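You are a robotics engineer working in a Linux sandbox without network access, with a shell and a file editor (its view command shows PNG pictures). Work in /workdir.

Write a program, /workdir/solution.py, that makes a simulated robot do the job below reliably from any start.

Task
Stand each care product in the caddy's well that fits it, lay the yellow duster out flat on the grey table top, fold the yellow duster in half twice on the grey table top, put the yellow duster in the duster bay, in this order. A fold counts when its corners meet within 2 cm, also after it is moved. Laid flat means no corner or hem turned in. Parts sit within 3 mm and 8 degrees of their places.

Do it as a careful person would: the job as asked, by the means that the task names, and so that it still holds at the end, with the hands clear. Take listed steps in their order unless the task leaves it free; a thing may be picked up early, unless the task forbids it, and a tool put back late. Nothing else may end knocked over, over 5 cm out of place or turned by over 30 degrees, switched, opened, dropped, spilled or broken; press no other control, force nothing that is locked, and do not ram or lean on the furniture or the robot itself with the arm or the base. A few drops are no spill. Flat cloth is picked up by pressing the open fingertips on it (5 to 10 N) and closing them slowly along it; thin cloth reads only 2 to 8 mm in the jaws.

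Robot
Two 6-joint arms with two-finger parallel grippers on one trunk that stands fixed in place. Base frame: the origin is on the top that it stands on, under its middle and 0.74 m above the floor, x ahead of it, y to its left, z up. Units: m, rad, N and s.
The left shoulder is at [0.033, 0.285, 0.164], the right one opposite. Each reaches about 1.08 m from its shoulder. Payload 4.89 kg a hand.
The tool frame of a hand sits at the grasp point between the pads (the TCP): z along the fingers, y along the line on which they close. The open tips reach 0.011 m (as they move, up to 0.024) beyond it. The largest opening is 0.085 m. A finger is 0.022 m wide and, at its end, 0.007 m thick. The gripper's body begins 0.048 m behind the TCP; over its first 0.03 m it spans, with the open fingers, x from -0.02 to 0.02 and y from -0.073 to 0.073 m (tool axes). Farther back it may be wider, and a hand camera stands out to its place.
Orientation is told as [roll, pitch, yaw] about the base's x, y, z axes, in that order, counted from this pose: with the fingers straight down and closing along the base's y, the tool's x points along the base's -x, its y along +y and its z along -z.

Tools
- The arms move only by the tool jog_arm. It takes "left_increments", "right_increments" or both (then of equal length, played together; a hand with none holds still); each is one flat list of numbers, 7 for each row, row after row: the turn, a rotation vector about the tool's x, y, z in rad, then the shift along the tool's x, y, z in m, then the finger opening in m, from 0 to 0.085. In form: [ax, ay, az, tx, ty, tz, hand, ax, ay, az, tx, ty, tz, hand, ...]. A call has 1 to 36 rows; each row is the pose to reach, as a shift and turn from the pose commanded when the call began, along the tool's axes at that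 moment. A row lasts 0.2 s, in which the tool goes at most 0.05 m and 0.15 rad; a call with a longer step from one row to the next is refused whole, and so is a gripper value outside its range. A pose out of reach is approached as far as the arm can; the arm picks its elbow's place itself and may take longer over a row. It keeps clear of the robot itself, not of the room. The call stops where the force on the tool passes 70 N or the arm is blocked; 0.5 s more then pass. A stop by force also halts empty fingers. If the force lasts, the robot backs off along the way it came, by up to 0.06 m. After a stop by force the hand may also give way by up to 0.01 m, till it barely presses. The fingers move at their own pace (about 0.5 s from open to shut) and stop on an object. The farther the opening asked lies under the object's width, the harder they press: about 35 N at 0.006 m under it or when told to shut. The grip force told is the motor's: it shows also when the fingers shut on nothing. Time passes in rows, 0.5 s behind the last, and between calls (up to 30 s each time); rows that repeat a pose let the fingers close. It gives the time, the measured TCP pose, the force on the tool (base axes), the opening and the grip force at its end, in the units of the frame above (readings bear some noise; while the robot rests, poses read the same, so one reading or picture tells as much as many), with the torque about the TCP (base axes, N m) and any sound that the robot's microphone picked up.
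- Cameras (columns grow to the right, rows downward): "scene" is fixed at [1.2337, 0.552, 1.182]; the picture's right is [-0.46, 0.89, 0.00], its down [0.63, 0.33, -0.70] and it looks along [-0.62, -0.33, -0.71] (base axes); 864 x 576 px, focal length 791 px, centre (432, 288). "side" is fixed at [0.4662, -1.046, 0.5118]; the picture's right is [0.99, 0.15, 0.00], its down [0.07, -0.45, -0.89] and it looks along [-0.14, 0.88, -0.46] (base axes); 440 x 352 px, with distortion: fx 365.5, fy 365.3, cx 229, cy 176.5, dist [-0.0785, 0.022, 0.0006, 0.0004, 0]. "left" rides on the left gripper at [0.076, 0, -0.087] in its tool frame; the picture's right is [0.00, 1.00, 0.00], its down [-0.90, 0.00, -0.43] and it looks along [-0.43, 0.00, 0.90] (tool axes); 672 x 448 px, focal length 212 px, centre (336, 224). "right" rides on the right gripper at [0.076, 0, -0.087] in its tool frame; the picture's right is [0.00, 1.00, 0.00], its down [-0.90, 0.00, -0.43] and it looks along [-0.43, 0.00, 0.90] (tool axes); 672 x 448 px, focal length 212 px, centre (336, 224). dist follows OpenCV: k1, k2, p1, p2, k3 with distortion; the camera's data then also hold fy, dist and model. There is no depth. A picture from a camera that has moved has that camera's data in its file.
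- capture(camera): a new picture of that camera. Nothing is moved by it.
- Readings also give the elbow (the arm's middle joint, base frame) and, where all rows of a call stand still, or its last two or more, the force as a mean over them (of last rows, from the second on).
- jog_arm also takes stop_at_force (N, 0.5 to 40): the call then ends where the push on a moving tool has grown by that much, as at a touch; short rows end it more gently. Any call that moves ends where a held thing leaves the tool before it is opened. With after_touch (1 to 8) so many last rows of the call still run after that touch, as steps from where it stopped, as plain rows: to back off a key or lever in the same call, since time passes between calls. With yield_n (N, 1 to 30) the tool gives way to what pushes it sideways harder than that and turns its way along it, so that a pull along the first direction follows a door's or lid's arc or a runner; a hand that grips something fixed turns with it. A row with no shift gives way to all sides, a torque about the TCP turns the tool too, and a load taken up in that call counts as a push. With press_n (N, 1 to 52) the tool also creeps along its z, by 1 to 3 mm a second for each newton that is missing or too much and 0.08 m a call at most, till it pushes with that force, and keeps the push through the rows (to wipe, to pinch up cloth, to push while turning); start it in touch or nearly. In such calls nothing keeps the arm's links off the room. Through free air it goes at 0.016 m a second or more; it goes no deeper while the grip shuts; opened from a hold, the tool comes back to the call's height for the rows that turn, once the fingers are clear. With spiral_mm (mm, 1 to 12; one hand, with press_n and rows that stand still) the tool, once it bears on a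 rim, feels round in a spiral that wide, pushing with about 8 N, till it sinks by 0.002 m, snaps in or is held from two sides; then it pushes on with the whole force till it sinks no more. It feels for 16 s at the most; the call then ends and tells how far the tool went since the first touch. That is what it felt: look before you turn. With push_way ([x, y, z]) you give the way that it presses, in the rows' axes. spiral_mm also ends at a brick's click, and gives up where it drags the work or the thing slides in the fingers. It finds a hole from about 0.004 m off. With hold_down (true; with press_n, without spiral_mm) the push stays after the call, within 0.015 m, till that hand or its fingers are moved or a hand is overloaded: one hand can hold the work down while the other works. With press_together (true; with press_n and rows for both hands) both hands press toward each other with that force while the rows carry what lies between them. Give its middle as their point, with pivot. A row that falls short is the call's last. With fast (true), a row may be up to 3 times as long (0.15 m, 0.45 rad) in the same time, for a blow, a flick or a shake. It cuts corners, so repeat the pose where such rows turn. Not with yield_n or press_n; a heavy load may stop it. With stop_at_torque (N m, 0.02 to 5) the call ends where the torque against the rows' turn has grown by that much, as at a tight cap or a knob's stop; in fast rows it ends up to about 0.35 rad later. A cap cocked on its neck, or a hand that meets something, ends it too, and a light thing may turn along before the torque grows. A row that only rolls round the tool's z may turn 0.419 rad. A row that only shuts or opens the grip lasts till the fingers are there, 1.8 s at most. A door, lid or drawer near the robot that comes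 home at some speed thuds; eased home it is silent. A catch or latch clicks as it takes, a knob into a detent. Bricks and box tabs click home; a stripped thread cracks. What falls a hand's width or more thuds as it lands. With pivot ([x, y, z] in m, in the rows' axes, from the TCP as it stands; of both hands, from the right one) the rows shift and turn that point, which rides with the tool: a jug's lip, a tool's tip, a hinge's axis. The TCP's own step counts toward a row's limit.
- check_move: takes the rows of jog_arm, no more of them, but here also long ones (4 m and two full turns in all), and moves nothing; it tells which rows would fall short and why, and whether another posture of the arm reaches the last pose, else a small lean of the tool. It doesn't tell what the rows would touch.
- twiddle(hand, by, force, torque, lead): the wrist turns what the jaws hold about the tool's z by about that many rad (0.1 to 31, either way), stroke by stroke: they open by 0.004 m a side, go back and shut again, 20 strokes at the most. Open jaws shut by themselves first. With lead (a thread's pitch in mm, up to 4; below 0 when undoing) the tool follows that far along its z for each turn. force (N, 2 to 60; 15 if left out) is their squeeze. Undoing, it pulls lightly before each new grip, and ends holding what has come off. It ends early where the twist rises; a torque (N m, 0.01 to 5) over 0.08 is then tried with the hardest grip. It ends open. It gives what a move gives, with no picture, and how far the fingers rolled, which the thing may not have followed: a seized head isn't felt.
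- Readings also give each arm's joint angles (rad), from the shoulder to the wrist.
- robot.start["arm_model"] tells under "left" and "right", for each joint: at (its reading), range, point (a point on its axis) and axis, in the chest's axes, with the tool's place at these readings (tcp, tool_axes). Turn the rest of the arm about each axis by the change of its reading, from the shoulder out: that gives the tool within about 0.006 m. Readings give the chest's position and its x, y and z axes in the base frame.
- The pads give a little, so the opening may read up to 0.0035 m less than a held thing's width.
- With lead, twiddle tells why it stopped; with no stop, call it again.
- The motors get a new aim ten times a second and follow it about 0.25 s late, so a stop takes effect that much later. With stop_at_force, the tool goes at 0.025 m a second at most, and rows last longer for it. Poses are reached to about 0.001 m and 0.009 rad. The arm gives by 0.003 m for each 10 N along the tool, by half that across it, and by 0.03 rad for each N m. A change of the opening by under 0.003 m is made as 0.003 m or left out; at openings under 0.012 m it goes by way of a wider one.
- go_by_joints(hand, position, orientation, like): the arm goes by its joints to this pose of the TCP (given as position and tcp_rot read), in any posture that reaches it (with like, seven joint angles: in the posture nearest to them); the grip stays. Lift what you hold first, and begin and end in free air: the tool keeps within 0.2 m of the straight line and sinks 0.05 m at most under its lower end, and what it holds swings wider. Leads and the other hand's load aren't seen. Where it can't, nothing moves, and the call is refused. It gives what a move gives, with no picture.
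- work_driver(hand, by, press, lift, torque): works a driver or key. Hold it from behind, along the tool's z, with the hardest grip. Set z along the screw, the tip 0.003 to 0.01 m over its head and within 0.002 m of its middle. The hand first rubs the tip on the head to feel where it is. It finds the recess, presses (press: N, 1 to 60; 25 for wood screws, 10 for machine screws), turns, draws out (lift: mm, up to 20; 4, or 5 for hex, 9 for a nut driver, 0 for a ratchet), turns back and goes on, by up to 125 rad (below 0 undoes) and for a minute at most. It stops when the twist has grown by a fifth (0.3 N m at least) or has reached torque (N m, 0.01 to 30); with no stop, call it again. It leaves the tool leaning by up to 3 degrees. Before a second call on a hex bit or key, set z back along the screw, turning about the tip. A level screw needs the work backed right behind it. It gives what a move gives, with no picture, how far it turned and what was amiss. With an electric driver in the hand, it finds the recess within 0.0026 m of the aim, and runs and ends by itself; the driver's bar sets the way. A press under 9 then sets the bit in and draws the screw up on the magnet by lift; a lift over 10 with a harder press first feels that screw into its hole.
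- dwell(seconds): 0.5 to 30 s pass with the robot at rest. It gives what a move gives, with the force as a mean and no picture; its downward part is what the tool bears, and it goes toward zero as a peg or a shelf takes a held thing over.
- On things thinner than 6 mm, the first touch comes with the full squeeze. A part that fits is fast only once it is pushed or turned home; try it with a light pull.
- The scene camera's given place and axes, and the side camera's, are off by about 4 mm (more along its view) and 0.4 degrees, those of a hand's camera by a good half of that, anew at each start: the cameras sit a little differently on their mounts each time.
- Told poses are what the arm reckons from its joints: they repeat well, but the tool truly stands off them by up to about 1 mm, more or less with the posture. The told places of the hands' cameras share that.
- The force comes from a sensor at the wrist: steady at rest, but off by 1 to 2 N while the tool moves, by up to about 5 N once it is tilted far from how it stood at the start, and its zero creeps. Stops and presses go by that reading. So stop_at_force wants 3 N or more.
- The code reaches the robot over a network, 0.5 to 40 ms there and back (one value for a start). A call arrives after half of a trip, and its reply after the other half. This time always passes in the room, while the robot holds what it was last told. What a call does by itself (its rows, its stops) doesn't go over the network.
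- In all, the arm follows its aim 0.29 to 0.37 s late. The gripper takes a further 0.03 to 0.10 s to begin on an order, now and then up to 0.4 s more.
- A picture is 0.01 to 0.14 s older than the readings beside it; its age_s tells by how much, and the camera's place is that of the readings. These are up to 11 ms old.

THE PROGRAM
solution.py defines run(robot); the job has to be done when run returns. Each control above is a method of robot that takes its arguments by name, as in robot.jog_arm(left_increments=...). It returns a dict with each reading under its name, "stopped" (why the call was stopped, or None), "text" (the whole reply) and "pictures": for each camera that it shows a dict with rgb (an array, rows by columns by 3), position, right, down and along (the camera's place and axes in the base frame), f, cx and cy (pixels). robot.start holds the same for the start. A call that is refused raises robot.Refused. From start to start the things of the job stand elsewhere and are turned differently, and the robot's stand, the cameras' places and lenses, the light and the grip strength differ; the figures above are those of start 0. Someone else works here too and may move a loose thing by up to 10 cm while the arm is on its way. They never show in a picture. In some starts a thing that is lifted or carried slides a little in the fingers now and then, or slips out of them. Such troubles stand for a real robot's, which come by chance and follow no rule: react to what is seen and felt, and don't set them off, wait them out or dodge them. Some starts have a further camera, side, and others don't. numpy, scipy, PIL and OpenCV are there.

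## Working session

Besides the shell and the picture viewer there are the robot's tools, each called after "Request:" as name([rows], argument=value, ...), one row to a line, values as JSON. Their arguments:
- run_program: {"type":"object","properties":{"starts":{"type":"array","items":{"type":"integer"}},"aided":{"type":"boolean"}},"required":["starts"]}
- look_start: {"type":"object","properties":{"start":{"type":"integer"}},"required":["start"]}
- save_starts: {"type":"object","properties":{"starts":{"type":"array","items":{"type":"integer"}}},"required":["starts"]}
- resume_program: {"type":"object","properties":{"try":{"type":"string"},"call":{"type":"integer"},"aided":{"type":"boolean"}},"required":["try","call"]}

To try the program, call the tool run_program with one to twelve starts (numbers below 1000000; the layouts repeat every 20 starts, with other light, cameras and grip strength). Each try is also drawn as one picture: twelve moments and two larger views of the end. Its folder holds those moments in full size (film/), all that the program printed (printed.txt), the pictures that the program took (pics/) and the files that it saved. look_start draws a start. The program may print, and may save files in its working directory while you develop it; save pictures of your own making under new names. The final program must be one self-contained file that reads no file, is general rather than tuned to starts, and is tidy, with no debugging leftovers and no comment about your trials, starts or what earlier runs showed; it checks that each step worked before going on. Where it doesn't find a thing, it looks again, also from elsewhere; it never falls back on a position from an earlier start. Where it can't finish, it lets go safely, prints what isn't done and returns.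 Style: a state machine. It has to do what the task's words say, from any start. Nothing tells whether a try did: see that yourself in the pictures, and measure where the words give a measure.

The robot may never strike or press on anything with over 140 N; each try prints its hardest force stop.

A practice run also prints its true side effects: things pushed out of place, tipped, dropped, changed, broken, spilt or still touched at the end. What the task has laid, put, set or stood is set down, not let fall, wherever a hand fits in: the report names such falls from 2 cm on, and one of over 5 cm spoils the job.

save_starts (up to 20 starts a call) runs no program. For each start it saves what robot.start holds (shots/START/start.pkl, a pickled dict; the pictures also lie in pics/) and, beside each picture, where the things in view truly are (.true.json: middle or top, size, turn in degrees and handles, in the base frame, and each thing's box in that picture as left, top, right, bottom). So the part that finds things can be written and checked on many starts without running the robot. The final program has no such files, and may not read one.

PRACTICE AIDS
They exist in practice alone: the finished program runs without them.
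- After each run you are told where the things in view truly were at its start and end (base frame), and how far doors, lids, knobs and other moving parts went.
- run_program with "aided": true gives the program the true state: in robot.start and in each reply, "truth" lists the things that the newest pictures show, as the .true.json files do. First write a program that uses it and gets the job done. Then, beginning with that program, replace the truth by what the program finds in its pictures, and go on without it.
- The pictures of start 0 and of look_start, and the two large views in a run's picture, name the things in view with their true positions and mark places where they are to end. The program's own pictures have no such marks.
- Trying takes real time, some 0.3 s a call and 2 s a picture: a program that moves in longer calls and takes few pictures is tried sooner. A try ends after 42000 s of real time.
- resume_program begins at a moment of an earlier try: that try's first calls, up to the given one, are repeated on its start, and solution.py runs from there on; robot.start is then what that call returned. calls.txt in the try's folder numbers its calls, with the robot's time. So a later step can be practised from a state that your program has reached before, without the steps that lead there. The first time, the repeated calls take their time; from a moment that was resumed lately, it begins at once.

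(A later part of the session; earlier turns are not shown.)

```bash
cd /workdir; cat src/90_job.py src/44_outline.py; cat exp/dev.py exp/res.py exp/x7.py exp/x6.py
```

```text
# ---------------------------------------------------------------- the job


class State(Enum):
    SURVEY = auto()
    SEARCH = auto()
    CHOOSE = auto()
    PICK = auto()
    CARRY = auto()
    INSERT = auto()
    SET_DOWN = auto()
    CHECK_WELLS = auto()
    RECOVER_PRODUCT = auto()
    INSPECT = auto()
    HANG = auto()
    OPEN_OUT = auto()
    SPREAD = auto()
    SMOOTH = auto()
    FOLD = auto()
    STOW = auto()
    RECOVER_DUSTER = auto()
    FINISH = auto()


class Job:
    """Runs the states; each one checks its own step and names the next."""

    VISITS = {State.SURVEY: 3, State.INSPECT: 70, State.RECOVER_PRODUCT: 25, State.RECOVER_DUSTER: 20}

    def __init__(self, robot):
        self.hands = Hands(robot)
        self.scene = Scene(self.hands)
        products = self.products = ProductSteps(self.hands, self.scene)
        duster = self.duster = DusterSteps(self.hands, self.scene)
        self.product_steps = {
            State.SURVEY: products.survey, State.SEARCH: products.search, State.CHOOSE: products.choose,
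            State.PICK: products.pick, State.CARRY: products.carry, State.INSERT: products.insert,
            State.SET_DOWN: products.set_down, State.CHECK_WELLS: products.check_wells,
            State.RECOVER_PRODUCT: products.recover}
        self.duster_steps = {
            State.INSPECT: duster.inspect, State.HANG: duster.hang, State.OPEN_OUT: duster.open_out,
            State.SPREAD: duster.spread, State.SMOOTH: duster.smooth, State.FOLD: duster.fold,
            State.STOW: duster.stow, State.RECOVER_DUSTER: duster.recover}

    def step(self, state):
        try:
            return {**self.product_steps, **self.duster_steps}[state]()
        except Trouble as trouble:
            print(f"{state.name.lower()}: {trouble}")
            return State.RECOVER_PRODUCT if state in self.product_steps else State.RECOVER_DUSTER

    def run(self):
        state, visits = State.SURVEY, Counter()
        while state is not State.FINISH and visits[state] < self.VISITS.get(state, 80):
            visits[state] += 1
            state = self.step(state)
        self.finish()

    def finish(self):
        """Leave the hands empty and clear, and say what is not done."""
        hands, scene = self.hands, self.scene
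        try:
            if self.products.grip:
                self.products.release_crooked(self.products.transfer.hand)
                hands.load = dict.fromkeys(HANDS)
            self.duster.recover()
            hands.arrange({}, scene.things())
        except Trouble as trouble:
            print(f"finish: {trouble}")
        undone = [f"the {kind.name} is not in its well" for kind in KINDS if kind not in scene.seated]
        if not self.duster.stowed:
            undone.append("the duster is not " + ("in its bay" if self.duster.folds == 2 else "folded and in its bay"))
        print("Not done: " + "; ".join(undone) if undone else "Done.")


def run(robot):
    Job(robot).run()
# ---------------------------------------------------------------- seeing the duster

SIDE = 0.32
MAP_CORNER, MAP_CELL, MAP_SHAPE = np.array([0.0, -0.66]), 0.0015, (440, 880)
MAP = MAP_CORNER + MAP_CELL * np.stack(np.indices(MAP_SHAPE), -1)


def disc(radius):
    size = 2 * round(radius / MAP_CELL) + 1
    return cv2.getStructuringElement(cv2.MORPH_ELLIPSE, (size, size))


@dataclass
class Corner:
    """A corner of an outline with its two edges, as directions and straight lengths."""
    place: np.ndarray
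    edges: np.ndarray
    lengths: np.ndarray

    @property
    def angle(self):
        return math.acos(np.clip(self.edges[0] @ self.edges[1], -1, 1))

    @property
    def inward(self):
        return unit(self.edges.sum(0))


class Outline:
    """The duster's outline on the table, counterclockwise in even steps."""
    STEP = 0.002

    def __init__(self, mask, unseen):
        contour = max(cv2.findContours(np.uint8(mask), cv2.RETR_EXTERNAL, cv2.CHAIN_APPROX_NONE)[0], key=len)
        cells = contour[:, 0, ::-1]
        line = ndimage.gaussian_filter1d(MAP_CORNER + MAP_CELL * cells, 1.0, axis=0, mode="wrap")
        line = np.vstack([line, line[:1]])
        way = np.concatenate([[0], np.cumsum(norm(np.diff(line, axis=0)))])
        steps = np.arange(0, way[-1], self.STEP)
        self.points = np.stack([np.interp(steps, way, line[:, k]) for k in range(2)], -1)
        if dot(across(self.points), np.roll(self.points, -1, 0)).sum() < 0:
            self.points = self.points[::-1]
        self.area = mask.sum() * MAP_CELL ** 2
        self.middle = MAP[mask].mean(0)
        self.cut = cv2.dilate(np.uint8(unseen), disc(0.004))[tuple(cells.T)].mean()
        self.corners = self.find_corners()

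    def run(self, index, first, last):
        """The points from first to last (m) along the outline, counted from one of them."""
        steps = np.arange(round(abs(first) / self.STEP), round(abs(last) / self.STEP) + 1)
        return self.points[(index + int(np.sign(last)) * steps) % len(self.points)]

    def edge(self, index, way):
        """The straight edge that leaves a point: a point on it, its direction and its length."""
        near = self.run(index, 0.008, way * 0.04)
        heading = unit(near[-4:].mean(0) - near[:4].mean(0))
        points = self.run(index, 0.0, way * 1.6 * SIDE)
        chords = unit(points[5:] - points[0])
        bulge = np.tril(np.abs(across(chords) @ (points[5:] - points[0]).T)).max(1)
        bent = np.flatnonzero(bulge > 0.004 + 0.035 * norm(points[5:] - points[0]))
        end = points[5:][bent[0] - 1 if len(bent) else -1]
        return near.mean(0), heading, norm(end - points[0])

    def find_corners(self):
        reach = round(0.016 / self.STEP)
        ahead, behind = (np.roll(self.points, k, 0) - self.points for k in (-reach, reach))
        bend = wrap(bearing(ahead) - bearing(-behind))
        peaks = (bend == ndimage.maximum_filter1d(bend, 2 * reach + 1, mode="wrap")) & (bend > 0.5)
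        corners = []
        for index in np.flatnonzero(peaks):
            (a, u, m), (b, v, n) = self.edge(index, 1), self.edge(index, -1)
            place = self.points[index]
            if abs(across(u) @ v) > 0.5:
                crossing = a + u * (across(b - a) @ v) / (across(u) @ v)
                place = crossing if norm(crossing - place) < 0.006 else place
            corners.append(Corner(place, np.array([u, v]), np.array([m, n])))
        return corners

    def distance(self, points):
        """How far points lie outside the outline."""
        contour = np.float32(self.points)
        return np.array([-cv2.pointPolygonTest(contour, (float(x), float(y)), True) for x, y in points])

    def inward(self, point):
        """The direction from a point of the outline into the cloth."""
        around = direction(np.arange(36) * math.pi / 18)
        return unit(around[self.distance(point + 0.04 * around) < 0].sum(0) + 0.01 * (self.middle - point))

    @cached_property
    def frame(self):
        """The corners, counterclockwise, between the four straight lines that follow the outline best."""
        corners = cv2.boxPoints(cv2.minAreaRect(np.float32(self.points))).astype(float)
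        if across(corners[1] - corners[0]) @ (corners[2] - corners[1]) < 0:
            corners = corners[::-1]
        normals, offsets = [], []
        for a, b in zip(corners, np.roll(corners, -1, 0)):
            along, inside = np.array([unit(b - a), across(unit(b - a))]) @ (self.points - (a + b) / 2).T
            near = (np.abs(along) < 0.4 * norm(b - a)) & (inside < 0.04)
            slope, offset = np.polyfit(along[near], inside[near], 1) if near.sum() > 20 else (0.0, 0.0)
            normals.append(across(unit(b - a)) - np.clip(slope, -0.3, 0.3) * unit(b - a))
            offsets.append(normals[-1] @ (a + b) / 2 + offset)
        return np.array([np.linalg.solve([normals[i - 1], normals[i]], [offsets[i - 1], offsets[i]]) for i in range(4)])

    @property
    def sides(self):
        return norm(np.roll(self.frame, -1, 0) - self.frame)

    def side_towards(self, way):
        """Both ends of the frame's side that faces this way, and the direction from it into the cloth."""
        ends = np.stack([self.frame, np.roll(self.frame, -1, 0)], 1)
        inwards = across(unit(ends[:, 1] - ends[:, 0]))
        side = np.argmin(inwards @ way)
        return ends[side], inwards[side]

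    @property
    def dent(self):
        """How far the cloth falls short of its frame, as it does at a turned-in corner."""
        return self.distance(np.linspace(self.frame, np.roll(self.frame, -1, 0), 20).reshape(-1, 2)).max()


class TableMap:
    """Finds the duster from above, and remembers the yellow paint marks that it must ignore."""

    def __init__(self):
        self.marks = np.zeros(MAP_SHAPE, bool)

    @staticmethod
    def yellow(picture, caddy, points):
        """Which of these points look like the duster, and which are in view."""
        over_caddy = caddy.footprint(points) < 0.015
        pixels = picture.project(at_height(points, np.where(over_caddy, BAY_FLOOR + 0.004, 0.002)))
        colour = sampled(picture.colour, pixels)
        seen = picture.sees(pixels) & (norm(points - caddy.to_base((-0.02, 0, 0))[:2]) > 0.07)
        return seen & (yellowness(colour) > np.where(over_caddy, 0.38, 0.29)) & (colour[..., 0] > 0.3), seen

    def outline(self, picture, caddy):
        yellow, seen = self.yellow(picture, caddy, MAP)
        yellow = cv2.morphologyEx(np.uint8(yellow), cv2.MORPH_OPEN, disc(0.0015)) > 0
        labels, count = ndimage.label(yellow & ~self.marks)
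        sizes = np.bincount(labels.ravel())[1:]
        if not count or sizes.max() * MAP_CELL ** 2 < 0.008:
            return None
        cloth = ndimage.binary_fill_holes(labels == 1 + sizes.argmax())
        apart = seen & (cv2.dilate(np.uint8(cloth), disc(0.02)) == 0) & (caddy.footprint(MAP) > 0.015)
        self.marks[apart] = cv2.dilate(np.uint8(yellow & apart), disc(0.003))[apart] > 0
        cloth |= yellow & self.marks & (cv2.morphologyEx(np.uint8(cloth), cv2.MORPH_CLOSE, disc(0.12)) > 0)
        return Outline(cloth, ~seen)




# ======== development wrapper
import pickle, os, re, traceback
LOGF=open('log.txt','a'); TRUTH={}; D=dict(n=0,state='start',tag='',t=0.0,calls=0)
START=int((re.findall(r'start(\d+)',os.getcwd()) or [0])[-1])
def fmt(x):
    if isinstance(x,(np.ndarray,float,np.floating)): return str(np.round(x,4).tolist())
    if isinstance(x,Product): return '%s@%s y%.2f t%.2f'%(x.kind.name,fmt(x.origin),x.yaw,x.tilt)
    if isinstance(x,Kind): return x.name
    if isinstance(x,(list,tuple)): return '['+', '.join(map(fmt,x))+']'
    return str(x)
def log(*a): LOGF.write('[%.1f c%d] '%(D['t'],D['calls'])+' '.join(map(fmt,a))+'\n'); LOGF.flush()
def print(*a): log('PRINT',*a); __import__('builtins').print(*a)
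NAMES={'beeswax tin':'beeswax tin','paint pot':'touch-up paint pot','filler stick':'wax filler stick','scratch pen':'scratch pen','glue bottle':'glue bottle','oil bottle':'oak oil bottle','wax brush':'wax brush'}
_call=Hands.call
def call(H,name,**a):
    r=_call(H,name,**a); D['t']=H.reading['time']; D['calls']+=1
    for t in r.get('truth') or []: TRUTH[t['name']]=t
    if name=='capture':
        cam=a['camera']; p=dict(r['pictures'][cam]); D['n']+=1; tag=(D['state']+('_'+D['tag'] if D['tag'] else '')).replace(' ','_')
        arms=joined(*(whole(H.arm[h].body(H.pose(h),min(max(H.width(h),0),OPEN))) for h in HANDS))
        p.update(cam=cam,tag=tag,truth=dict(TRUTH),poses={h:H.pose(h) for h in HANDS},widths={h:H.width(h) for h in HANDS},time=D['t'],arms=arms,mount=JOB.scene.mounts.get(cam),marks=None)
        p['png']=cv2.imencode('.png',p.pop('rgb')[:,:,::-1])[1]
        pickle.dump(p,open('cap_%03d_%s.pkl'%(D['n'],tag),'wb')); log('  cap',D['n'],cam,tag)
    elif name=='jog_arm':
        hs=[h for h in HANDS if h+'_increments' in a]; o={k:v for k,v in a.items() if 'increments' not in k}
        log('  jog',len(a[hs[0]+'_increments'])//7,o or '',r['stopped'] or '',*[x for h in hs for x in (h[0],H.pose(h),'w',float(H.width(h)),'F',np.round(H.reading[h+'_wrist_force'],1))])
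    return r
Hands.call=call
def snap(cam,tag):
    D['tag']=tag; JOB.hands.call('capture',camera=cam); D['tag']=''
def traced_fn(owner,name,show):
    f=getattr(owner,name) if owner else globals()[name]
    def g(*a,**k):
        t=time.process_time(); r=f(*a,**k); s=show(r,*a)
        if s is not None: log(' ',name,'%.1fs'%(time.process_time()-t),*s)
        return r
    setattr(owner,name,g) if owner else globals().__setitem__(name,g)
def truth_of(kind):
    t=TRUTH.get(NAMES[kind.name]); return t and (t['centre'],t['foot_top_z'],t['tilt'])
traced_fn(Scene,'note',lambda r,s,p:(p,'true',truth_of(p.kind)))
traced_fn(Scene,'forget',lambda r,s,k:None)
traced_fn(Scene,'find',lambda r,s,*a:(a[1:],'missing',s.missing))
traced_fn(Scene,'refit_caddy',lambda r,s,*a:(r,s.caddy.origin,s.caddy.yaw))
traced_fn(None,'calibrate',lambda r,*a:(r[0].origin,r[1]*1000,r[2]))
traced_fn(None,'find_table',lambda r,*a:(r,))
traced_fn(None,'fit_held',lambda r,*a:(r[0],r[1],'true',truth_of(r[1].kind)))
traced_fn(None,'plan_transfer',lambda r,*a:(a[1].kind,r and (r.cost,r.hand,r.lean,r.pick,r.place)))
traced_fn(ProductSteps,'locate',lambda r,s,p,*a:(p,'->',r))
traced_fn(Scene,'review',lambda r,s,*a:('missing',s.missing) if s.missing else None)
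traced_fn(None,'best_plan',lambda r,*a:(r and [(h,p.place,p.inward,p.lean,q[2],q[-1]) for h,(p,q) in r.items()],))
traced_fn(DusterSteps,'changed',lambda r,*a:(float(r),))
traced_fn(DusterSteps,'draw_taut',lambda r,s:(list(r.values()),) if len(r)>1 else None)
traced_fn(DusterSteps,'lies_flat',lambda r,*a:(r,))
def show_outline(o,*a):
    d=TRUTH.get('yellow duster',{})
    if not o: return (None,)
    c=np.array(d.get('own_corners',np.zeros((4,3))))
    return ('area %.3f cut %.2f'%(o.area/SIDE**2,o.cut),'sides',(o.sides*1000).round(),'dent',round(o.dent*1000),'corners',[(k.place.round(3),round(math.degrees(k.angle))) for k in o.corners],'TRUE',d.get('lies_open'),d.get('top_z'),c,'pairs',(np.sort(norm(c[:,None]-c)[np.triu_indices(4,1)])*1000).round())
traced_fn(DusterSteps,'find',show_outline)
traced_fn(DusterSteps,'next_to_unfold',lambda r,s,*a:(r.name,[float(h[0]) for h in s.hems()[:3]]))
_fw=DusterSteps.folded_well
def folded_well(s,o):
    r=_fw(s,o); c=np.array(TRUTH['yellow duster']['own_corners']); d=np.sort(norm(c[:,None]-c)[np.triu_indices(4,1)]); gap=d[1] if s.folds==1 else d[-1]
    log('FOLDED?',s.folds,r,'gap',round(gap*1000),(c-c.mean(0))*1000); return gap<.03
if os.path.exists('/workdir/exp/TRUST_TRUTH'): DusterSteps.folded_well=folded_well
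_step=Job.step
def step(job,state):
    D['state']=state.name.lower(); log('STATE',state.name)
    try: return _step(job,state)
    except Exception:
        log('CRASH',traceback.format_exc()); D['crashes']=D.get('crashes',0)+1
        if D['crashes']>3: return State.FINISH
        return State.RECOVER_PRODUCT if state in job.product_steps else State.RECOVER_DUSTER
Job.step=step
def corners(): return np.array(TRUTH['yellow duster']['own_corners'])
def report(s,tag,c0=None):
    c=corners(); d=np.sort(norm(c[:,None]-c)[np.triu_indices(4,1)])
    log('RESULT',D['state'],s.folds,tag,'w',[round(s.hands.width(h)*1000,1) for h in s.plan or ()],'gap',round(1000*(d[1] if s.folds==0 else d[-1])),((c-(c.mean(0)*[1,1,0] if c0 is None else c0))*1000).round().astype(int).tolist())
_lay=DusterSteps.lay; _sweep=DusterSteps.sweep
def sweep(s):
    c0=corners(); _sweep(s)
    if D['state'] in ('fold','stow') and s.folds:
        for h in s.plan: snap(h,'pinched')
        report(s,'pinched',c0)
def lay(s,lacking):
    if D['state'] in ('fold','stow'): snap('scene','hanging'); report(s,'hanging')
    _lay(s,lacking)
    if D['state'] in ('fold','stow'):
        for h in s.plan: snap(h,'laid')
        report(s,'laid')
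DusterSteps.lay=lay; DusterSteps.sweep=sweep
def run(robot):
    global JOB
    for t in robot.start.get('truth') or []: TRUTH[t['name']]=t
    JOB=Job(robot); JOB.run(); D['state']='end'; snap('scene','')
# resume harness: SRC names the run that tells caddy, table and mounts
import glob
class Wrapped:
    def __init__(s,robot):
        s.r=robot; s.Refused=robot.Refused; s.start=dict(robot.start)
        o=pickle.load(open('/workdir/shots/%d/start.pkl'%(START%20),'rb'))
        for key in o:
            if key not in s.start: s.start[key]=o[key]
    def __getattr__(s,n): return getattr(s.r,n)
def restore(robot,src,folds=0,crease=None,expected=None):
    global JOB
    JOB=Job(Wrapped(robot)); sc=JOB.scene; L=open('/workdir/runs/%s/log.txt'%src).read().splitlines()
    t=[l for l in L if ' find_table ' in l][-1]; sc.table=np.array(eval(t[t.index('[['):]))
    t=[l for l in L if 'refit_caddy' in l][-1].split('s ',1)[1].split(' ',1)[1]; sc.caddy=Caddy(np.array(eval(t[:t.index(']')+1])),float(t.split()[-1]))
    for f in sorted(glob.glob('/workdir/runs/%s/cap_*.pkl'%src))[20:60]:
        c=pickle.load(open(f,'rb'))
        if c['cam'] in HANDS: sc.mounts[c['cam']]=c['mount']
    sc.seated=list(KINDS); d=JOB.duster; d.folds=folds; d.crease=None if crease is None else np.array(crease,float); d.expected=expected
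    D['t']=JOB.hands.reading['time']; log('RESTORED',sc.caddy.origin,sc.caddy.yaw,sc.table,sc.mounts)
    return JOB
def go_on(state,until=99):
    for _ in range(until):
        if state is State.FINISH: break
        state=JOB.step(state)
    return state
def side(tag):
    for cam in ('scene','side'):
        try: snap(cam,tag)
        except Trouble: D['tag']=''
def variant():
    q=open('/workdir/exp/queue.txt').read().split('\n'); open('/workdir/exp/queue.txt','w').write('\n'.join(q[1:])); log('VARIANT',q[0]); return eval('dict(%s)'%q[0])
def stows(self, point, inward):
    pinch = Pinch(point + V.get('inset',.012) * inward, across(inward), V['par'], False, force=V.get('force',20))
    heading = self.caddy.axes[:2, 1]
    end = self.caddy.to_base((*BAY_MIDDLE, 0))[:2] + (SIDE / 4 - V.get('inset',.012)-.002) * heading
    way = trailing_way(pinch.place, -inward, heading, end, WALL_TOP + V.get('high',.025), BAY_FLOOR + 0.003)
    yield 0, with_way([pinch], way)
def release(s):
    hands=s.hands; rows={}; openings={}
    for hand,(pinch,_) in s.plan.items():
        openings[hand] = np.clip(np.arange(-1, 11) / 8, 0, 1) * (pinch.opening + 0.002)
        rows[hand] = [moved(hands.aim[hand], (0,0, tip_length(opening) - TIP)) for opening in openings[hand]]
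    s.press(rows, openings, V.get('undo',12))
    return s.withdraw()
def run(robot):
    global V
    V=variant(); globals().update({k:v for k,v in V.items() if k.isupper()})
    if 'par' in V: Workspace.stows=stows; DusterSteps.release_fold=release
    restore(robot,'016_start4',2,(1,0),np.array([.37,0.])); s=JOB.duster
    st=JOB.step(State.INSPECT); st=JOB.step(State.STOW); JOB.step(st)
def variant():
    q=open('/workdir/exp/queue.txt').read().split('\n'); open('/workdir/exp/queue.txt','w').write('\n'.join(q[1:])); log('VARIANT',q[0]); return eval('dict(%s)'%q[0])
def run(robot):
    V=variant(); globals().update(V)
    restore(robot,'016_start4',1,(1,0),np.array([.365,0.])); s=JOB.duster
    st=JOB.step(State.INSPECT); st=JOB.step(st); st=JOB.step(st); st=JOB.step(State.STOW); JOB.step(st)
```

```bash
cd /workdir; cat src/30_motion.py src/60_scene.py; cat exp/t_stow.py; cat exp/story.py
```

```text
# ---------------------------------------------------------------- moving

ROWS_PER_CALL, ROW_SHIFT, ROW_TURN = 36, 0.045, 0.135
OWN_MARGIN, ARMS_MARGIN = 0.012, 0.02
GIVE_PER_NEWTON = 0.0003
PARKING = {"left": make_pose([[0.50, 0.50, 0.40]]),
           "right": make_pose([[0.50, -0.50, 0.40], [0.53, -0.42, 0.40], [0.56, -0.34, 0.40], [0.58, -0.26, 0.40]])}


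def row_count(a, b, step=ROW_SHIFT):
    turn = Rotation.from_matrix(tool_axes(a).T @ tool_axes(b)).magnitude()
    turn = max(turn, norm(b[3:] - a[3:]))
    return max(1, math.ceil(norm(b[:3] - a[:3]) / step - 1e-6), math.ceil(turn / ROW_TURN))


def traced(poses, step=ROW_SHIFT):
    """All rows along straight lines through these poses, the first included."""
    lines = [np.linspace(a, b, row_count(a, b, step) + 1)[1:] for a, b in zip(poses, poses[1:])]
    return np.concatenate([np.asarray(poses[:1], float)] + lines)


class Hands:
    """Drives the two hands and keeps track of what they were told."""

    def __init__(self, robot):
        self.robot = robot
        self.arm = {hand: Arm(robot.start, hand) for hand in HANDS}
        self.reading = dict(robot.start)
        self.aim = {hand: self.pose(hand) for hand in HANDS}
        self.opening = {hand: min(self.width(hand), OPEN) for hand in HANDS}
        self.parked = {hand: PARKING[hand][0] for hand in HANDS}
        self.load = dict.fromkeys(HANDS)
        self.out_of_reach = []

    def pose(self, hand):
        roll, pitch, yaw = self.reading[f"{hand}_tcp_rot"]
        return self.arm[hand].unwound(make_pose(self.reading[f"{hand}_position"], yaw, pitch, roll))

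    def width(self, hand):
        return self.reading[f"{hand}_width"]

    def body(self, hand, pose=None):
        return self.arm[hand].body(self.aim[hand] if pose is None else pose, self.opening[hand])

    def call(self, name, **arguments):
        try:
            reply = getattr(self.robot, name)(**arguments)
        except self.robot.Refused as refusal:
            raise Trouble(f"{name} was refused: {refusal}") from refusal
        self.reading.update(reply)
        return reply

    def increments(self, hand, poses, openings):
        axes = tool_axes(self.aim[hand])
        turns = Rotation.from_matrix(axes.T @ tool_axes(poses)).as_rotvec()
        shifts = (poses[:, :3] - self.aim[hand][:3]) @ axes
        return np.column_stack([turns, shifts, np.clip(openings, 0, OPEN)]).ravel().tolist()

    def play(self, rows, openings=None, **options):
        """Play rows of poses for one hand or both; tells why they stopped, or None."""
        count = len(next(iter(rows.values())))
        openings = {hand: np.broadcast_to((openings or {}).get(hand, self.opening[hand]), count)
                    for hand in rows}
        for first in range(0, count, ROWS_PER_CALL):
            part = slice(first, first + ROWS_PER_CALL)
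            lists = {f"{hand}_increments": self.increments(hand, np.asarray(poses[part]), openings[hand][part])
                     for hand, poses in rows.items()}
            stopped = self.call("jog_arm", **lists, **options)["stopped"]
            for hand, poses in rows.items():
                self.aim[hand], self.opening[hand] = np.array(poses[part][-1]), float(openings[hand][part][-1])
                self.follow(hand, 0.0 if stopped or "press_n" in options else 0.006)
                push = options.get("press_n", 0.0) * tool_axes(self.aim[hand]) @ options.get("push_way", UP)
                self.aim[hand][:3] += GIVE_PER_NEWTON * push
            if stopped:
                return stopped
        return None

    def follow(self, hand, tolerance):
        """Take the aim from the readings where the rows no longer tell it."""
        pose = self.pose(hand)
        if norm(pose[3:] - self.aim[hand][3:]) > 0.03:
            self.aim[hand] = pose
        elif norm(pose[:3] - self.aim[hand][:3]) >= tolerance:
            self.aim[hand][:3] = pose[:3]

    def move(self, paths, step=ROW_SHIFT, openings=None, **options):
        """Go through lists of poses, the hands in step; tells why it stopped, or None."""
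        paths = {hand: [self.aim[hand], *np.reshape(path, (-1, 6))] for hand, path in paths.items()}
        rows = {hand: [] for hand in paths}
        for leg in range(1, max(map(len, paths.values()))):
            ends = {hand: (path[min(leg, len(path)) - 1], path[min(leg, len(path) - 1)])
                    for hand, path in paths.items()}
            count = max(row_count(a, b, step) for a, b in ends.values())
            for hand, (a, b) in ends.items():
                rows[hand] += list(np.linspace(a, b, count + 1)[1:])
        return self.play(rows, openings, **options)

    def go(self, paths, step=ROW_SHIFT, openings=None):
        """A move through free air, which has to arrive."""
        stopped = self.move(paths, step, openings)
        if stopped:
            raise Trouble(stopped)
        for hand, path in paths.items():
            goal = np.reshape(path, (-1, 6))[-1]
            if norm(self.pose(hand)[:3] - goal[:3]) > 0.012 or norm(self.pose(hand)[3:] - goal[3:]) > 0.06:
                self.out_of_reach.append((hand, goal))
                raise Trouble(f"the {hand} hand fell short")

    def grip(self, openings):
        return self.play({hand: [self.aim[hand]] for hand in openings}, openings)

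    def rise(self, height):
        """Draw each hand that is lower straight up to this height."""
        for hand in HANDS:
            if self.aim[hand][2] < height - 0.005:
                self.move({hand: moved(self.aim[hand], z=height)})

    def reachable(self, hand, poses):
        """Which poses are not like one that this hand has fallen short of."""
        fine = np.ones(poses.shape[:-1], bool)
        for goal in (goal for tried, goal in self.out_of_reach if tried == hand):
            off = poses - goal
            fine &= (norm(off[..., :3]) > 0.04) | (np.abs(off[..., 3]) > 0.45) | (norm(off[..., 4:]) > 0.12)
        return fine

    def gap(self, hand, poses, opening, things, other=None):
        """The room that each pose leaves; below zero it must not be used."""
        body = self.arm[hand].body(poses, opening)
        balls = whole(body)
        gaps = [own_gap(body) - OWN_MARGIN, room_gap(balls, things),
                ball_gap(balls, whole(self.body(OTHER[hand], other))) - ARMS_MARGIN]
        if self.load[hand] is not None:
            gaps.append(room_gap(carried(self.load[hand], poses), things))
        return np.minimum.reduce(gaps)

    def route(self, hand, goal, things, lowest=0.0):
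        """The shortest of a few simple ways to a pose that keeps clear, or None."""
        start, ways = self.aim[hand], [[goal]]
        for z in (0.0, 0.16, 0.22, 0.32, 0.42):
            z = max(z, start[2], goal[2], lowest)
            first, last = moved(start, z=z), moved(goal, z=z)
            ways.append([first, last, goal])
            for x, share in itertools.product((0.36, 0.48), (0.15, 0.5, 0.85)):
                via = first + share * (last - first)
                via[0] = max(via[0], x)
                ways += [[via, goal], [first, via, last, goal]]
        ends = self.gap(hand, np.array([start, goal]), self.opening[hand], things)
        for way in sorted(ways, key=lambda way: len(traced([start] + way))):
            poses = traced([start] + way, 0.02)
            travelled = np.minimum(norm(poses[:, :2] - start[:2]), norm(poses[:, :2] - goal[:2]))
            needed = np.minimum(0.012, min(ends[0], max(ends[1], 0.0)) - 0.001 + 0.3 * travelled)
            if poses[travelled > 0.001, 2].min(initial=1.0) >= lowest - 1e-6:
                if (self.gap(hand, poses, self.opening[hand], things) >= needed).all():
                    return way
        return None

    def travel(self, hand, goal, things, opening=None, lowest=0.0):
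        goal = self.arm[hand].unwound(goal)
        way = self.route(hand, goal, things, lowest)
        if way is None:
            self.out_of_reach.append((hand, goal))
            raise Trouble(f"no clear way for the {hand} hand")
        self.go({hand: way}, openings=None if opening is None else {hand: opening})

    def choose_parking(self, things):
        for hand, poses in PARKING.items():
            gaps = room_gap(whole(self.body(hand, poses)), things)
            self.parked[hand] = poses[np.argmax(np.minimum(gaps, 0.015))]

    def arrange(self, goals, things, openings=None, lowest=0.0):
        """Bring the hands to these poses and park a hand that has none: together if that is clear, else in turn."""
        goals = {hand: self.arm[hand].unwound(goals.get(hand, self.parked[hand])) for hand in HANDS}
        openings = {hand: (openings or {}).get(hand, OPEN) for hand in HANDS}
        count = max(row_count(self.aim[hand], goals[hand], 0.02) for hand in HANDS)
        lines = {hand: np.linspace(self.aim[hand], goals[hand], count + 1) for hand in HANDS}
        gaps = [self.gap(hand, lines[hand], max(openings[hand], self.opening[hand]), things, lines[OTHER[hand]])
                for hand in HANDS]
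        if np.min(gaps) > 0.008 and min(line[:, 2].min() for line in lines.values()) >= lowest:
            self.go(goals, openings=openings)
            return
        waiting = [hand for hand in HANDS if norm(self.aim[hand] - goals[hand]) > 0.005]
        if len(waiting) == 2 and all(self.route(hand, goals[hand], things, lowest) is None for hand in HANDS):
            for hand in sorted(HANDS, key=lambda hand: self.route(hand, self.parked[hand], things, lowest) is None):
                self.travel(hand, self.parked[hand], things, lowest=lowest)
        waiting.sort(key=lambda hand: (self.route(hand, goals[hand], things, lowest) is None, -goals[hand][2]))
        for hand in waiting:
            self.travel(hand, goals[hand], things, openings[hand], lowest)
        if any(abs(openings[hand] - self.opening[hand]) > 0.002 for hand in HANDS):
            self.grip(openings)


# ---------------------------------------------------------------- what is known of the table

SURE, DOUBTFUL, GONE = 0.32, 0.22, 0.12
CALM = 0.25


class Scene:
    """Takes the pictures and keeps track of table, caddy and products."""

    def __init__(self, hands):
        self.hands = hands
        self.mounts = {hand: np.zeros(6) for hand in HANDS}
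        self.recent = deque(maxlen=8)
        self.table = self.caddy = None
        self.loose, self.last_seen = {}, {}
        self.seated, self.given_up, self.mistaken = [], [], []

    def products(self, without=None):
        seats = [self.caddy.seat(kind) for kind in self.seated]
        return [product for product in seats + list(self.loose.values()) if product.kind != without]

    def things(self, without=None):
        return [self.caddy] + self.products(without) if self.caddy else []

    @property
    def missing(self):
        return [kind for kind in KINDS if kind not in (*self.loose, *self.seated, *self.given_up)]

    def note(self, product):
        kind = product.kind
        self.forget(kind)
        self.last_seen[kind] = product.middle
        if product.upright and norm(product.origin - self.caddy.seat(kind).origin) < 0.0045:
            self.seated.append(kind)
        else:
            self.loose[kind] = product

    def forget(self, kind):
        self.loose.pop(kind, None)
        self.seated = [other for other in self.seated if other != kind]

    def see(self, hand):
        """A picture from a hand's camera, once the arm has come to rest."""
        hands = self.hands
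        time.sleep(CALM)
        shot = hands.call("capture", camera=hand)["pictures"][hand]
        arms = [hands.arm[arm].body(hands.pose(arm), np.clip(hands.width(arm), 0, OPEN)) for arm in HANDS]
        self.recent.append(Picture(shot, joined(*map(whole, arms)), self.mounts[hand]))
        return self.recent[-1]

    def look_at(self, target, distance, choice=0):
        """Look down on a point with whichever hand can; choice picks another side to look from."""
        hands, things = self.hands, self.things()
        for hand in sorted(HANDS, key=lambda hand: abs(target[1] - 0.08 - hands.arm[hand].foot[1])):
            poses = view_poses(hands, hand, target, distance, things)
            if choice:
                poses = poses[np.abs(poses[:, 4]) > 0.1]
            if len(poses):
                hands.arrange({hand: poses[3 * choice % len(poses)]}, things)
                return self.see(hand)
        raise Trouble("no pose to look from")

    def calibrate(self, hand):
        """Look at the caddy from several sides, which tells how the hand's camera is mounted."""
        hands, things = self.hands, self.things()
        poses = view_poses(hands, hand, self.caddy.to_base(BLOCK_TOP * UP), 0.19, things)
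        pictures = []
        while len(poses) and len(pictures) < 3:
            pose, poses = poses[0], poses[np.abs(wrap(poses[:, 3] - poses[0, 3])) > 1.2]
            poses = poses[np.argsort(np.abs(poses[:, 4]) + 0.2 * np.abs(poses[:, 3] - pose[3]))]
            try:
                hands.arrange({hand: pose}, things, lowest=0.09)
            except Trouble:
                continue
            pictures.append(self.see(hand))
        if len(pictures) > 1:
            caddy, mount, met = calibrate(pictures, self.caddy)
            if met > 0.65:
                self.caddy, self.mounts[hand] = caddy, mount

    def refit_caddy(self, picture, held=()):
        """Fit the caddy to a picture, and search for it if it has been moved; tells whether it showed."""
        caddy, met = fit_caddy([picture], self.caddy, self.products() + list(held))
        if met < 0.55:
            caddy, met = find_caddy([picture], held)
            caddy, met = fit_caddy([picture], caddy, [*map(caddy.seat, self.seated), *held])
        if met >= 0.55:
            self.caddy = caddy
        return met >= 0.55

    def places(self, pictures):
        """Points of the table and the caddy that a product could rest on, as far as they are in view."""
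        places = spread_out(*(np.arange(low + 0.01, high, 0.005) for low, high in self.table.T))
        places = places[np.any([picture.sees(picture.project(places)) & (norm(places - picture.place) < 0.6)
                                for picture in pictures], 0)]
        on_block = self.caddy.distance(at_height(places, 0.02)) < 0
        places[:, 2] = np.where(on_block, BLOCK_TOP, np.where(self.caddy.footprint(places) < 0, BAY_FLOOR, 0))
        return places

    def find(self, pictures, tilt=0.0, rise=0.0, slack=0.0):
        """Look in these pictures for the missing products, resting with this tilt."""
        if not self.missing:
            return
        places, found = self.places(pictures) + rise * UP, []
        wells = np.array([self.caddy.seat(kind).origin for kind in KINDS])
        for kind in self.missing:
            for score, product in sightings(pictures, kind, np.vstack([places, wells]), tilt, self.products(), slack):
                mistakes = sum(old.kind == kind and norm(old.middle - product.middle) < 0.02 for old in self.mistaken)
                found.append((score - 0.06 * mistakes, product))
        for score, product in sorted(found, key=lambda pair: -pair[0]):
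            vacant = all(other.distance(product.middle) > 0.004 for other in self.products())
            if score > SURE + 0.04 * slack and vacant and product.kind in self.missing:
                self.note(product)

    def review(self, picture):
        """Check the products that a picture shows plainly, and forget those that are no longer there."""
        for product in self.products():
            others = self.products(product.kind)
            if product.upright and in_plain_view(picture, product, others):
                score, fitted = rated([picture], product, others)
                if score < (GONE if product.kind in self.seated else DOUBTFUL):
                    self.forget(product.kind)
                elif product.kind in self.loose and norm(fitted.origin - product.origin) > 0.005:
                    self.note(fitted)

    def bare(self, spot, radius):
        """Whether the newest picture of a spot on the table shows no cloth there."""
        points = spot + at_height(radius * np.array([0.5, 1.0])[:, None, None] * direction(np.arange(12) * math.pi / 6), 0.0)
        for picture in reversed(self.recent):
            pixels = picture.project(points)
            if picture.sees(pixels).all():
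                return (yellowness(sampled(picture.colour, pixels)) < 0.25).all()
        return False

    def free_spots(self, product):
        """Places on the table to stand a product for a while, the handiest first."""
        spots = spread_out(np.arange(0.24, self.table[1, 0] - 0.08, 0.04), np.arange(-0.42, 0.2, 0.04))
        room = room_gap((spots[:, None] + 0.02 * UP, np.array([product.kind.radius])), self.things(product.kind))
        costs = (norm(spots[:, :2] - (0.36, -0.12)) + 0.5 * norm(spots[:, :2] - product.middle[:2])
                 + 5 * np.maximum(0.08 - room, 0))
        if product.upright and product.origin[2] < 0.003:
            costs[norm(spots - product.origin) < 0.06] = np.inf
        order = [i for i in np.argsort(costs) if room[i] > 0.03 and np.isfinite(costs[i])]
        bare = (spots[i] for i in order if self.bare(spots[i], product.kind.radius + 0.015))
        return [Product(product.kind, spot) for spot in itertools.islice(bare, 8)]


import glob,pickle,numpy as np,sys
np.set_printoptions(linewidth=200,suppress=True)
for r in sorted(g for a in sys.argv[1:] for g in glob.glob(f'/workdir/runs/{a}_start*')):
    fs=sorted(glob.glob(r+'/cap_*.pkl'))
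    for i,f in enumerate(fs):
        if not f.endswith('_stow.pkl'): continue
        j=next((j for j in range(i,len(fs)) if 'inspect' in fs[j]),None)
        if j is None or j-i<3: continue
        out=[]
        for q in (i-1,j):
            c=pickle.load(open(fs[q],'rb')); d=c['truth']['yellow duster']; k=np.array(d['own_corners']); 
            if q==i-1: order=np.argsort(k[:,2]); 
            v=np.array(d['centre'][:2])-k[:,:2].mean(0)
            if q==i-1:
                p=pickle.load(open(fs[j-1],'rb')); s=pickle.load(open(f,'rb')); h=s['cam']; u=s['poses'][h][:2]-np.array(d['centre'][:2]); u/=np.linalg.norm(u); w=p['widths'][h]
            else: u=np.array([0,1.])
            n=np.array([-u[1],u[0]]); n*=np.sign(n@v); k=k[order]; k[:,:2]-=k[:,:2].mean(0)
            out.append('along %s side %s z %s gap %2.0f'%((k[:,:2]@u*1000).round().astype(int),(k[:,:2]@n*1000).round().astype(int),(k[:,2]*1000).astype(int),1000*np.linalg.norm(k[:,None]-k,axis=-1).max()))
        print(r[14:].ljust(12),'w %.1f'%(w*1000),' -> '.join(out))
import sys,re,glob
for run in sorted((r for p in sys.argv[1:] for r in glob.glob('runs/'+(p.replace('_','_start') if '_' in p else p+'_start*'))),key=lambda r:int(r.split('start')[1])):
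    out=[];state=None;cap=0;t0=None
    for l in open(run+'/log.txt'):
        m=re.search(r'cap (\d+) \w+ inspect',l)
        if m: cap=int(m[1])
        if ' STATE ' in l:
            state=l.split()[-1]
            if state=='INSPECT' and t0 is None: t0=l.split()[0][1:]
            if state in('HANG','OPEN_OUT','SPREAD','FOLD','STOW'): out.append({'HANG':'H','OPEN_OUT':'O','SPREAD':'S','FOLD':'FOLD','STOW':'STOW'}[state])
        if state=='INSPECT' and re.search(r'\]   find ',l):
            m=re.search(r'TRUE (\S+)',l); out.append(' %s'%(m and int(round(100*float(m[1])))))
        if 'PRINT' in l and t0: out.append('!')
        if 'CRASH' in l: out.append('CRASH')
        if 'FOLDED?' in l: w=l.split('FOLDED?')[1].split(); out.append('[#%d f%s %s %smm]'%(cap,w[0],w[1][0],w[3]))
    print(run[5:],'t',t0,''.join(out))
```

```bash
cd /workdir; python3 exp/t_stow.py 016 02 03; for r in 031 032 033 034; do echo == $r; grep -h -E "VARIANT|RESULT|FOLDED" runs/${r}_start4/log.txt; done; ls runs | tr '\n' ' '
```

```text
016_start10  w 3.6 along [10 -5 -5  0] side [-6  6  0  1] z [1 2 4 8] gap 20 -> along [ 8 -3 -4  0] side [-5  4  0  1] z [ 7  8 10 14] gap 14
016_start14  w 10.8 along [-12  10  -4   7] side [11 -6  4 -9] z [1 1 4 4] gap 27 -> along [-12   2  -7  18] side [ 10  -4   6 -11] z [24  7 19  7] gap 40
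016_start16  w 4.9 along [ -6 -10  14   3] side [ 5  7 -4 -7] z [1 2 5 7] gap 27 -> along [-6 -8  4 10] side [  4   7  -1 -12] z [11 12 11  9] gap 26
016_start3   w 4.8 along [ 8 -5  5 -7] side [-4  3 -4  4] z [1 3 7 7] gap 18 -> along [ 3 -4  3 -3] side [-6  1  1  3] z [ 7 13 16 15] gap 13
016_start4   w 9.5 along [  8 -10   8  -6] side [-5  3 -2  5] z [ 1  1  4 15] gap 22 -> along [  4 -12   3   6] side [-4  2 -2  2] z [ 7 10 10 20] gap 21
016_start6   w 4.8 along [ 6 -3 -3 -1] side [-2  1 -1  3] z [ 1  9 11 12] gap 14 -> along [ 2 -1 -2  1] side [-5  2 -2  5] z [ 9 17 19 20] gap 15
016_start9   w 3.6 along [ 9 -7 -8  5] side [-6  1  1  5] z [ 1  7  9 18] gap 21 -> along [ 4 -7 -6  7] side [-10  -2   1  12] z [ 9 14 14 25] gap 27
== 031
[0.0 c0] VARIANT FOLD_WAYS=(0,(((1,0),.9,0),))
[443.4 c2] FOLDED? 1 True gap 4 [[0.25, 165.5, -1.25], [0.25, -162.5, -1.25], [0.25, -165.5, 0.75], [-0.75, 162.5, 1.75]]
[459.8 c8] RESULT fold 1 pinched w [6.0, 7.7] gap 253 [[2, -43, 0], [0, 38, 0], [2, 35, -1], [4, -43, -1]]
[463.5 c10] RESULT fold 1 hanging w [4.4, 3.6] gap 25 [[-6, -7, 30], [7, 7, 29], [13, -1, 30], [-12, 0, 32]]
[466.7 c13] RESULT fold 1 laid w [4.4, 3.6] gap 9 [[-4, -3, 3], [0, 5, 2], [5, -2, 1], [-1, -2, 5]]
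[474.0 c17] FOLDED? 2 True gap 9 [[-3.5, -2.0, 0.25], [-0.5, 5.0, -0.75], [5.5, -2.0, -1.75], [-1.5, -1.0, 2.25]]
[484.4 c22] RESULT stow 2 pinched w [4.8] gap 13 [[-2, 2, 0], [-1, 1, 0], [-2, 1, 0], [8, -1, 1]]
[486.7 c24] RESULT stow 2 hanging w [3.6] gap 15 [[-6, -3, 3], [-4, 4, 2], [3, -2, 1], [8, 1, 6]]
[493.2 c26] RESULT stow 2 laid w [4.1] gap 23 [[-1, -6, 13], [-2, -5, 11], [2, -5, 7], [1, 16, 17]]
[497.6 c30] FOLDED? 2 True gap 22 [[-1.25, -6.5, 0.75], [-2.25, -4.5, -0.25], [1.75, -4.5, -4.25], [1.75, 15.5, 3.75]]
== 032
[0.0 c0] VARIANT par=.05
[475.2 c2] FOLDED? 2 True gap 9 [[-3.5, -2.0, 0.25], [-0.5, 5.0, -0.75], [5.5, -2.0, -1.75], [-1.5, -1.0, 2.25]]
[484.3 c7] RESULT stow 2 pinched w [2.7] gap 12 [[8, -1, 1], [9, -1, 0], [7, -1, 0], [18, -1, 1]]
[486.2 c9] RESULT stow 2 hanging w [2.7] gap 12 [[-6, -4, 3], [-3, 4, 2], [3, -1, 1], [5, 1, 6]]
[492.8 c11] RESULT stow 2 laid w [2.7] gap 23 [[4, -6, 9], [-5, -5, 9], [-5, -4, 7], [4, 16, 11]]
== 033
[0.0 c0] VARIANT STOW_FORCE=18,FOLDED_THICKNESS=.0065
[475.2 c2] FOLDED? 2 True gap 9 [[-3.5, -2.0, 0.25], [-0.5, 5.0, -0.75], [5.5, -2.0, -1.75], [-1.5, -1.0, 2.25]]
[483.9 c7] RESULT stow 2 pinched w [4.1] gap 12 [[2, 1, 0], [3, 1, 0], [3, 0, 0], [12, -2, 0]]
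[486.3 c9] RESULT stow 2 hanging w [3.6] gap 17 [[-7, -3, 3], [-5, 4, 2], [1, -2, 1], [9, 0, 6]]
[492.8 c11] RESULT stow 2 laid w [3.6] gap 22 [[2, -5, 10], [-5, -5, 10], [-1, -5, 7], [4, 14, 15]]
[497.2 c15] FOLDED? 2 True gap 22 [[1.75, -4.25, -0.25], [-5.25, -5.25, -0.25], [-1.25, -4.25, -3.25], [4.75, 13.75, 3.75]]
== 034
[0.0 c0] VARIANT STOW_FORCE=18,FOLDED_THICKNESS=.0065,STOW_DEPTH=.048
[475.2 c2] FOLDED? 2 True gap 9 [[-3.5, -2.0, 0.25], [-0.5, 5.0, -0.75], [5.5, -2.0, -1.75], [-1.5, -1.0, 2.25]]
[484.0 c7] RESULT stow 2 pinched w [10.9] gap 9 [[-5, 1, 0], [-4, 0, 0], [-5, 0, 0], [0, 2, 0]]
[486.4 c9] RESULT stow 2 hanging w [10.9] gap 11 [[-6, -3, 3], [-3, 4, 2], [4, -3, 1], [5, 1, 6]]
[492.9 c11] RESULT stow 2 laid w [9.5] gap 18 [[1, -5, 11], [-3, -4, 10], [1, -3, 7], [1, 12, 16]]
[502.1 c15] FOLDED? 2 True gap 17 [[1.0, -4.5, 0.5], [-3.0, -4.5, -0.5], [1.0, -2.5, -3.5], [1.0, 11.5, 3.5]]
002_start0 003_start0 003_start6 004_start0 004_start1 004_start12 004_start14 004_start15 004_start2 004_start3 004_start4 004_start5 004_start6 004_start7 004_start9 005_start6 006_start6 007_start0 007_start1 007_start10 007_start12 007_start13 007_start16 007_start17 007_start2 007_start3 007_start4 007_start6 007_start8 008_start0 008_start1 008_start11 008_start12 008_start14 008_start17 008_start19 008_start3 008_start5 008_start6 008_start7 008_start9 009_start1 010_start1 011_start1 012_start1 013_start1 014_start1 015_start1 016_start10 016_start11 016_start13 016_start14 016_start16 016_start2 016_start3 016_start4 016_start6 016_start7 016_start8 016_start9 017_start4 018_start4 019_start4 020_start4 021_start4 022_start4 023_start4 024_start4 025_start4 026_start4 027_start4 028_start4 029_start4 030_start4 031_start4 032_start4 033_start4 034_start4 
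```

```bash
cd /workdir; python3 exp/t_stow.py 02? 03?; sed -n '/STATE STOW/,$p' runs/034_start4/log.txt | cut -c1-260; cat zf.py; cat zc.py
```

```text
023_start4   w 4.4 along [-4 10 -6  1] side [ 3 -5  4 -3] z [1 1 2 6] gap 18 -> along [-2  5 -3  1] side [ 0 -3  1  3] z [ 9  7 11 13] gap 10
030_start4   w 12.1 along [10 -4 -1 -5] side [-7  7 -4  4] z [1 3 4 6] gap 20 -> along [ 3 -3 -6  7] side [-6  6 -5  5] z [ 7 11 10 16] gap 17
031_start4   w 4.1 along [ 5  0 -4 -2] side [-2  5 -2 -1] z [1 2 3 5] gap  9 -> along [-5 -5 -7 15] side [-2  2  1 -2] z [ 7 11 12 15] gap 22
033_start4   w 3.6 along [ 5  0 -4 -2] side [-2  5 -2 -1] z [1 2 3 5] gap  9 -> along [-4 -5 -4 14] side [ 1  5 -2 -5] z [ 7 10 10 14] gap 22
034_start4   w 9.5 along [ 5  0 -4 -2] side [-2  5 -2 -1] z [1 2 3 5] gap  9 -> along [-3 -5 -5 11] side [-1  3 -1 -1] z [ 7 10 11 14] gap 17
[475.2 c2] STATE STOW
[475.2 c2]   best_plan 0.1s [[left, [0.4024, -0.006], [-0.9971, -0.0758], 0.0, [0.4024, -0.006, 0.0244, -1.4949, 0.0, -0.0], [0.4421, 0.4962, 0.0384, 0.002, 0.0, -0.3]]]
[479.8 c3]   jog 14   l [0.4296, -0.0039, 0.0943, -1.499, -0.003, 0.002] w 0.0564 F [0.4, 0.9, 0.3] r [0.5009, -0.4993, 0.4011, 0.002, 0.0, -0.001] w 0.0852 F [1.2, 0.7, 0.2]
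[479.8 c4]   cap 2 left stow
[479.8 c4]   changed 0.0s 0.0192
[481.1 c5]   jog 2   l [0.4321, -0.0042, 0.0269, -1.499, -0.002, -0.114] w 0.0564 F [0.0, 0.6, -0.1]
[484.0 c6]   jog 11 {'press_n': 18, 'push_way': [0.0, 0.11607142857142858, 0.993240868807455]}  l [0.4147, -0.0058, 0.0263, -1.497, -0.004, -0.286] w 0.0109 F [9.7, 1.9, 14.9]
[484.0 c7]   cap 3 left stow_pinched
[484.0 c7] RESULT stow 2 pinched w [10.9] gap 9 [[-5, 1, 0], [-4, 0, 0], [-5, 0, 0], [0, 2, 0]]
[486.4 c8]   jog 8   l [0.4525, 0.0077, 0.0825, -1.047, -0.004, -0.002] w 0.0109 F [-0.2, 0.4, -0.6]
[486.4 c9]   cap 4 scene stow_hanging
[486.4 c9] RESULT stow 2 hanging w [10.9] gap 11 [[-6, -3, 3], [-3, 4, 2], [4, -3, 1], [5, 1, 6]]
[492.9 c10]   jog 29   l [0.4385, 0.4961, 0.0366, 0.0, -0.002, -0.296] w 0.0095 F [0.3, 1.4, -0.8]
[492.9 c11]   cap 5 left stow_laid
[492.9 c11] RESULT stow 2 laid w [9.5] gap 18 [[1, -5, 11], [-3, -4, 10], [1, -3, 7], [1, 12, 16]]
[499.4 c12]   jog 4   l [0.4385, 0.4962, 0.0364, 0.0, -0.002, -0.296] w 0.0196 F [0.3, 1.3, -0.9]
[500.7 c13]   jog 3   l [0.4382, 0.5201, 0.113, 0.002, -0.003, -0.296] w 0.0196 F [0.2, 1.8, -1.5]
[500.7 c13] STATE INSPECT
[502.1 c14]   jog 3   l [0.4671, 0.4669, 0.2277, 0.002, 0.0, 0.002] w 0.0852 F [-0.3, 0.4, -0.5] r [0.5006, -0.4994, 0.4011, 0.002, 0.0, -0.001] w 0.0852 F [1.1, 0.6, 0.2]
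[502.1 c15]   cap 6 left inspect
[502.1 c15]   find 0.4s area 0.264 cut 0.00 sides [162.0, 169.0, 166.0, 157.0] dent 8 corners [[[0.509, 0.33], 90], [[0.517, 0.495], 90], [[0.363, 0.496], 98], [[0.346, 0.344], 90]] TRUE 0.26 0.032 [[0.507, 0.335, 0.011], [0.503, 0.335, 0.01], [0.507, 0.337, 0
[502.1 c15] FOLDED? 2 True gap 17 [[1.0, -4.5, 0.5], [-3.0, -4.5, -0.5], [1.0, -2.5, -3.5], [1.0, 11.5, 3.5]]
"""zf.py cols run:caps : zoom on the fingertips"""
import sys,glob,tools,cv2,numpy as np,pickle
ims=[];lab=[]
for spec in sys.argv[2:]:
    run,rng=spec.split(':'); ns=[n for r in rng.split(',') for n in range(int(r.split('-')[0]),int(r.split('-')[-1])+1)]
    for n in ns:
      for f in glob.glob('runs/%s/cap_%03d_*.pkl'%(run.replace('_','_start'),n)):
        c=pickle.load(open(f,'rb')); im=cv2.imdecode(c['png'],1)[:,:,::-1].copy()
        if c['cam'] in('scene','side'):
            p=np.mean([q[:3] for q in c['poses'].values() if q[2]<.39],0)-[0,0,.05]; m=tools.proj(c,p); s=2.2
        else: m=np.array([336,235]); s=2.4
        A=np.array([[s,0,160-s*m[0]],[0,s,200-s*m[1]]]); im=cv2.warpAffine(im,A,(320,400),flags=cv2.INTER_CUBIC)
        ims.append((255*(im/255.)**.8).astype('u1')); lab.append('%s#%d %s w%.1f'%(run,n,c['tag'][-8:],1000*c['widths'].get(c['cam'],0)))
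tools.grid(ims,int(sys.argv[1]),'v/g.png',lab,1)
"""zc.py cols run:caps:corner ... : zoom on a true corner"""
import sys,glob,tools,cv2,numpy as np,pickle
ims=[];lab=[]
for spec in sys.argv[2:]:
    run,rng,k=spec.split(':'); ns=[n for r in rng.split(',') for n in range(int(r.split('-')[0]),int(r.split('-')[-1])+1)]
    for n in ns:
      for f in glob.glob('runs/%s/cap_%03d_*.pkl'%(run.replace('_','_start'),n)):
        c=pickle.load(open(f,'rb')); im=cv2.imdecode(c['png'],1)[:,:,::-1].copy(); d=c['truth'].get('yellow duster'); p=np.array(d['own_corners'][int(k)])
        depth=(p-c['position'])@c['along']
        if depth<.02: continue
        m=tools.proj(c,p); s=depth/c['f']/.0006
        if not(0<m[0]<im.shape[1] and 0<m[1]<im.shape[0]): continue
        A=np.array([[s,0,110-s*m[0]],[0,s,110-s*m[1]]]); im=cv2.warpAffine(im,A,(220,220),flags=cv2.INTER_CUBIC); cv2.circle(im,(110,110),2,(0,0,255),-1)
        ims.append(im); lab.append('%s#%d %s z%.0f'%(run[4:],n,c['tag'][:6],p[2]*1000))
tools.grid(ims,int(sys.argv[1]),'v/g.png',lab,1)
```

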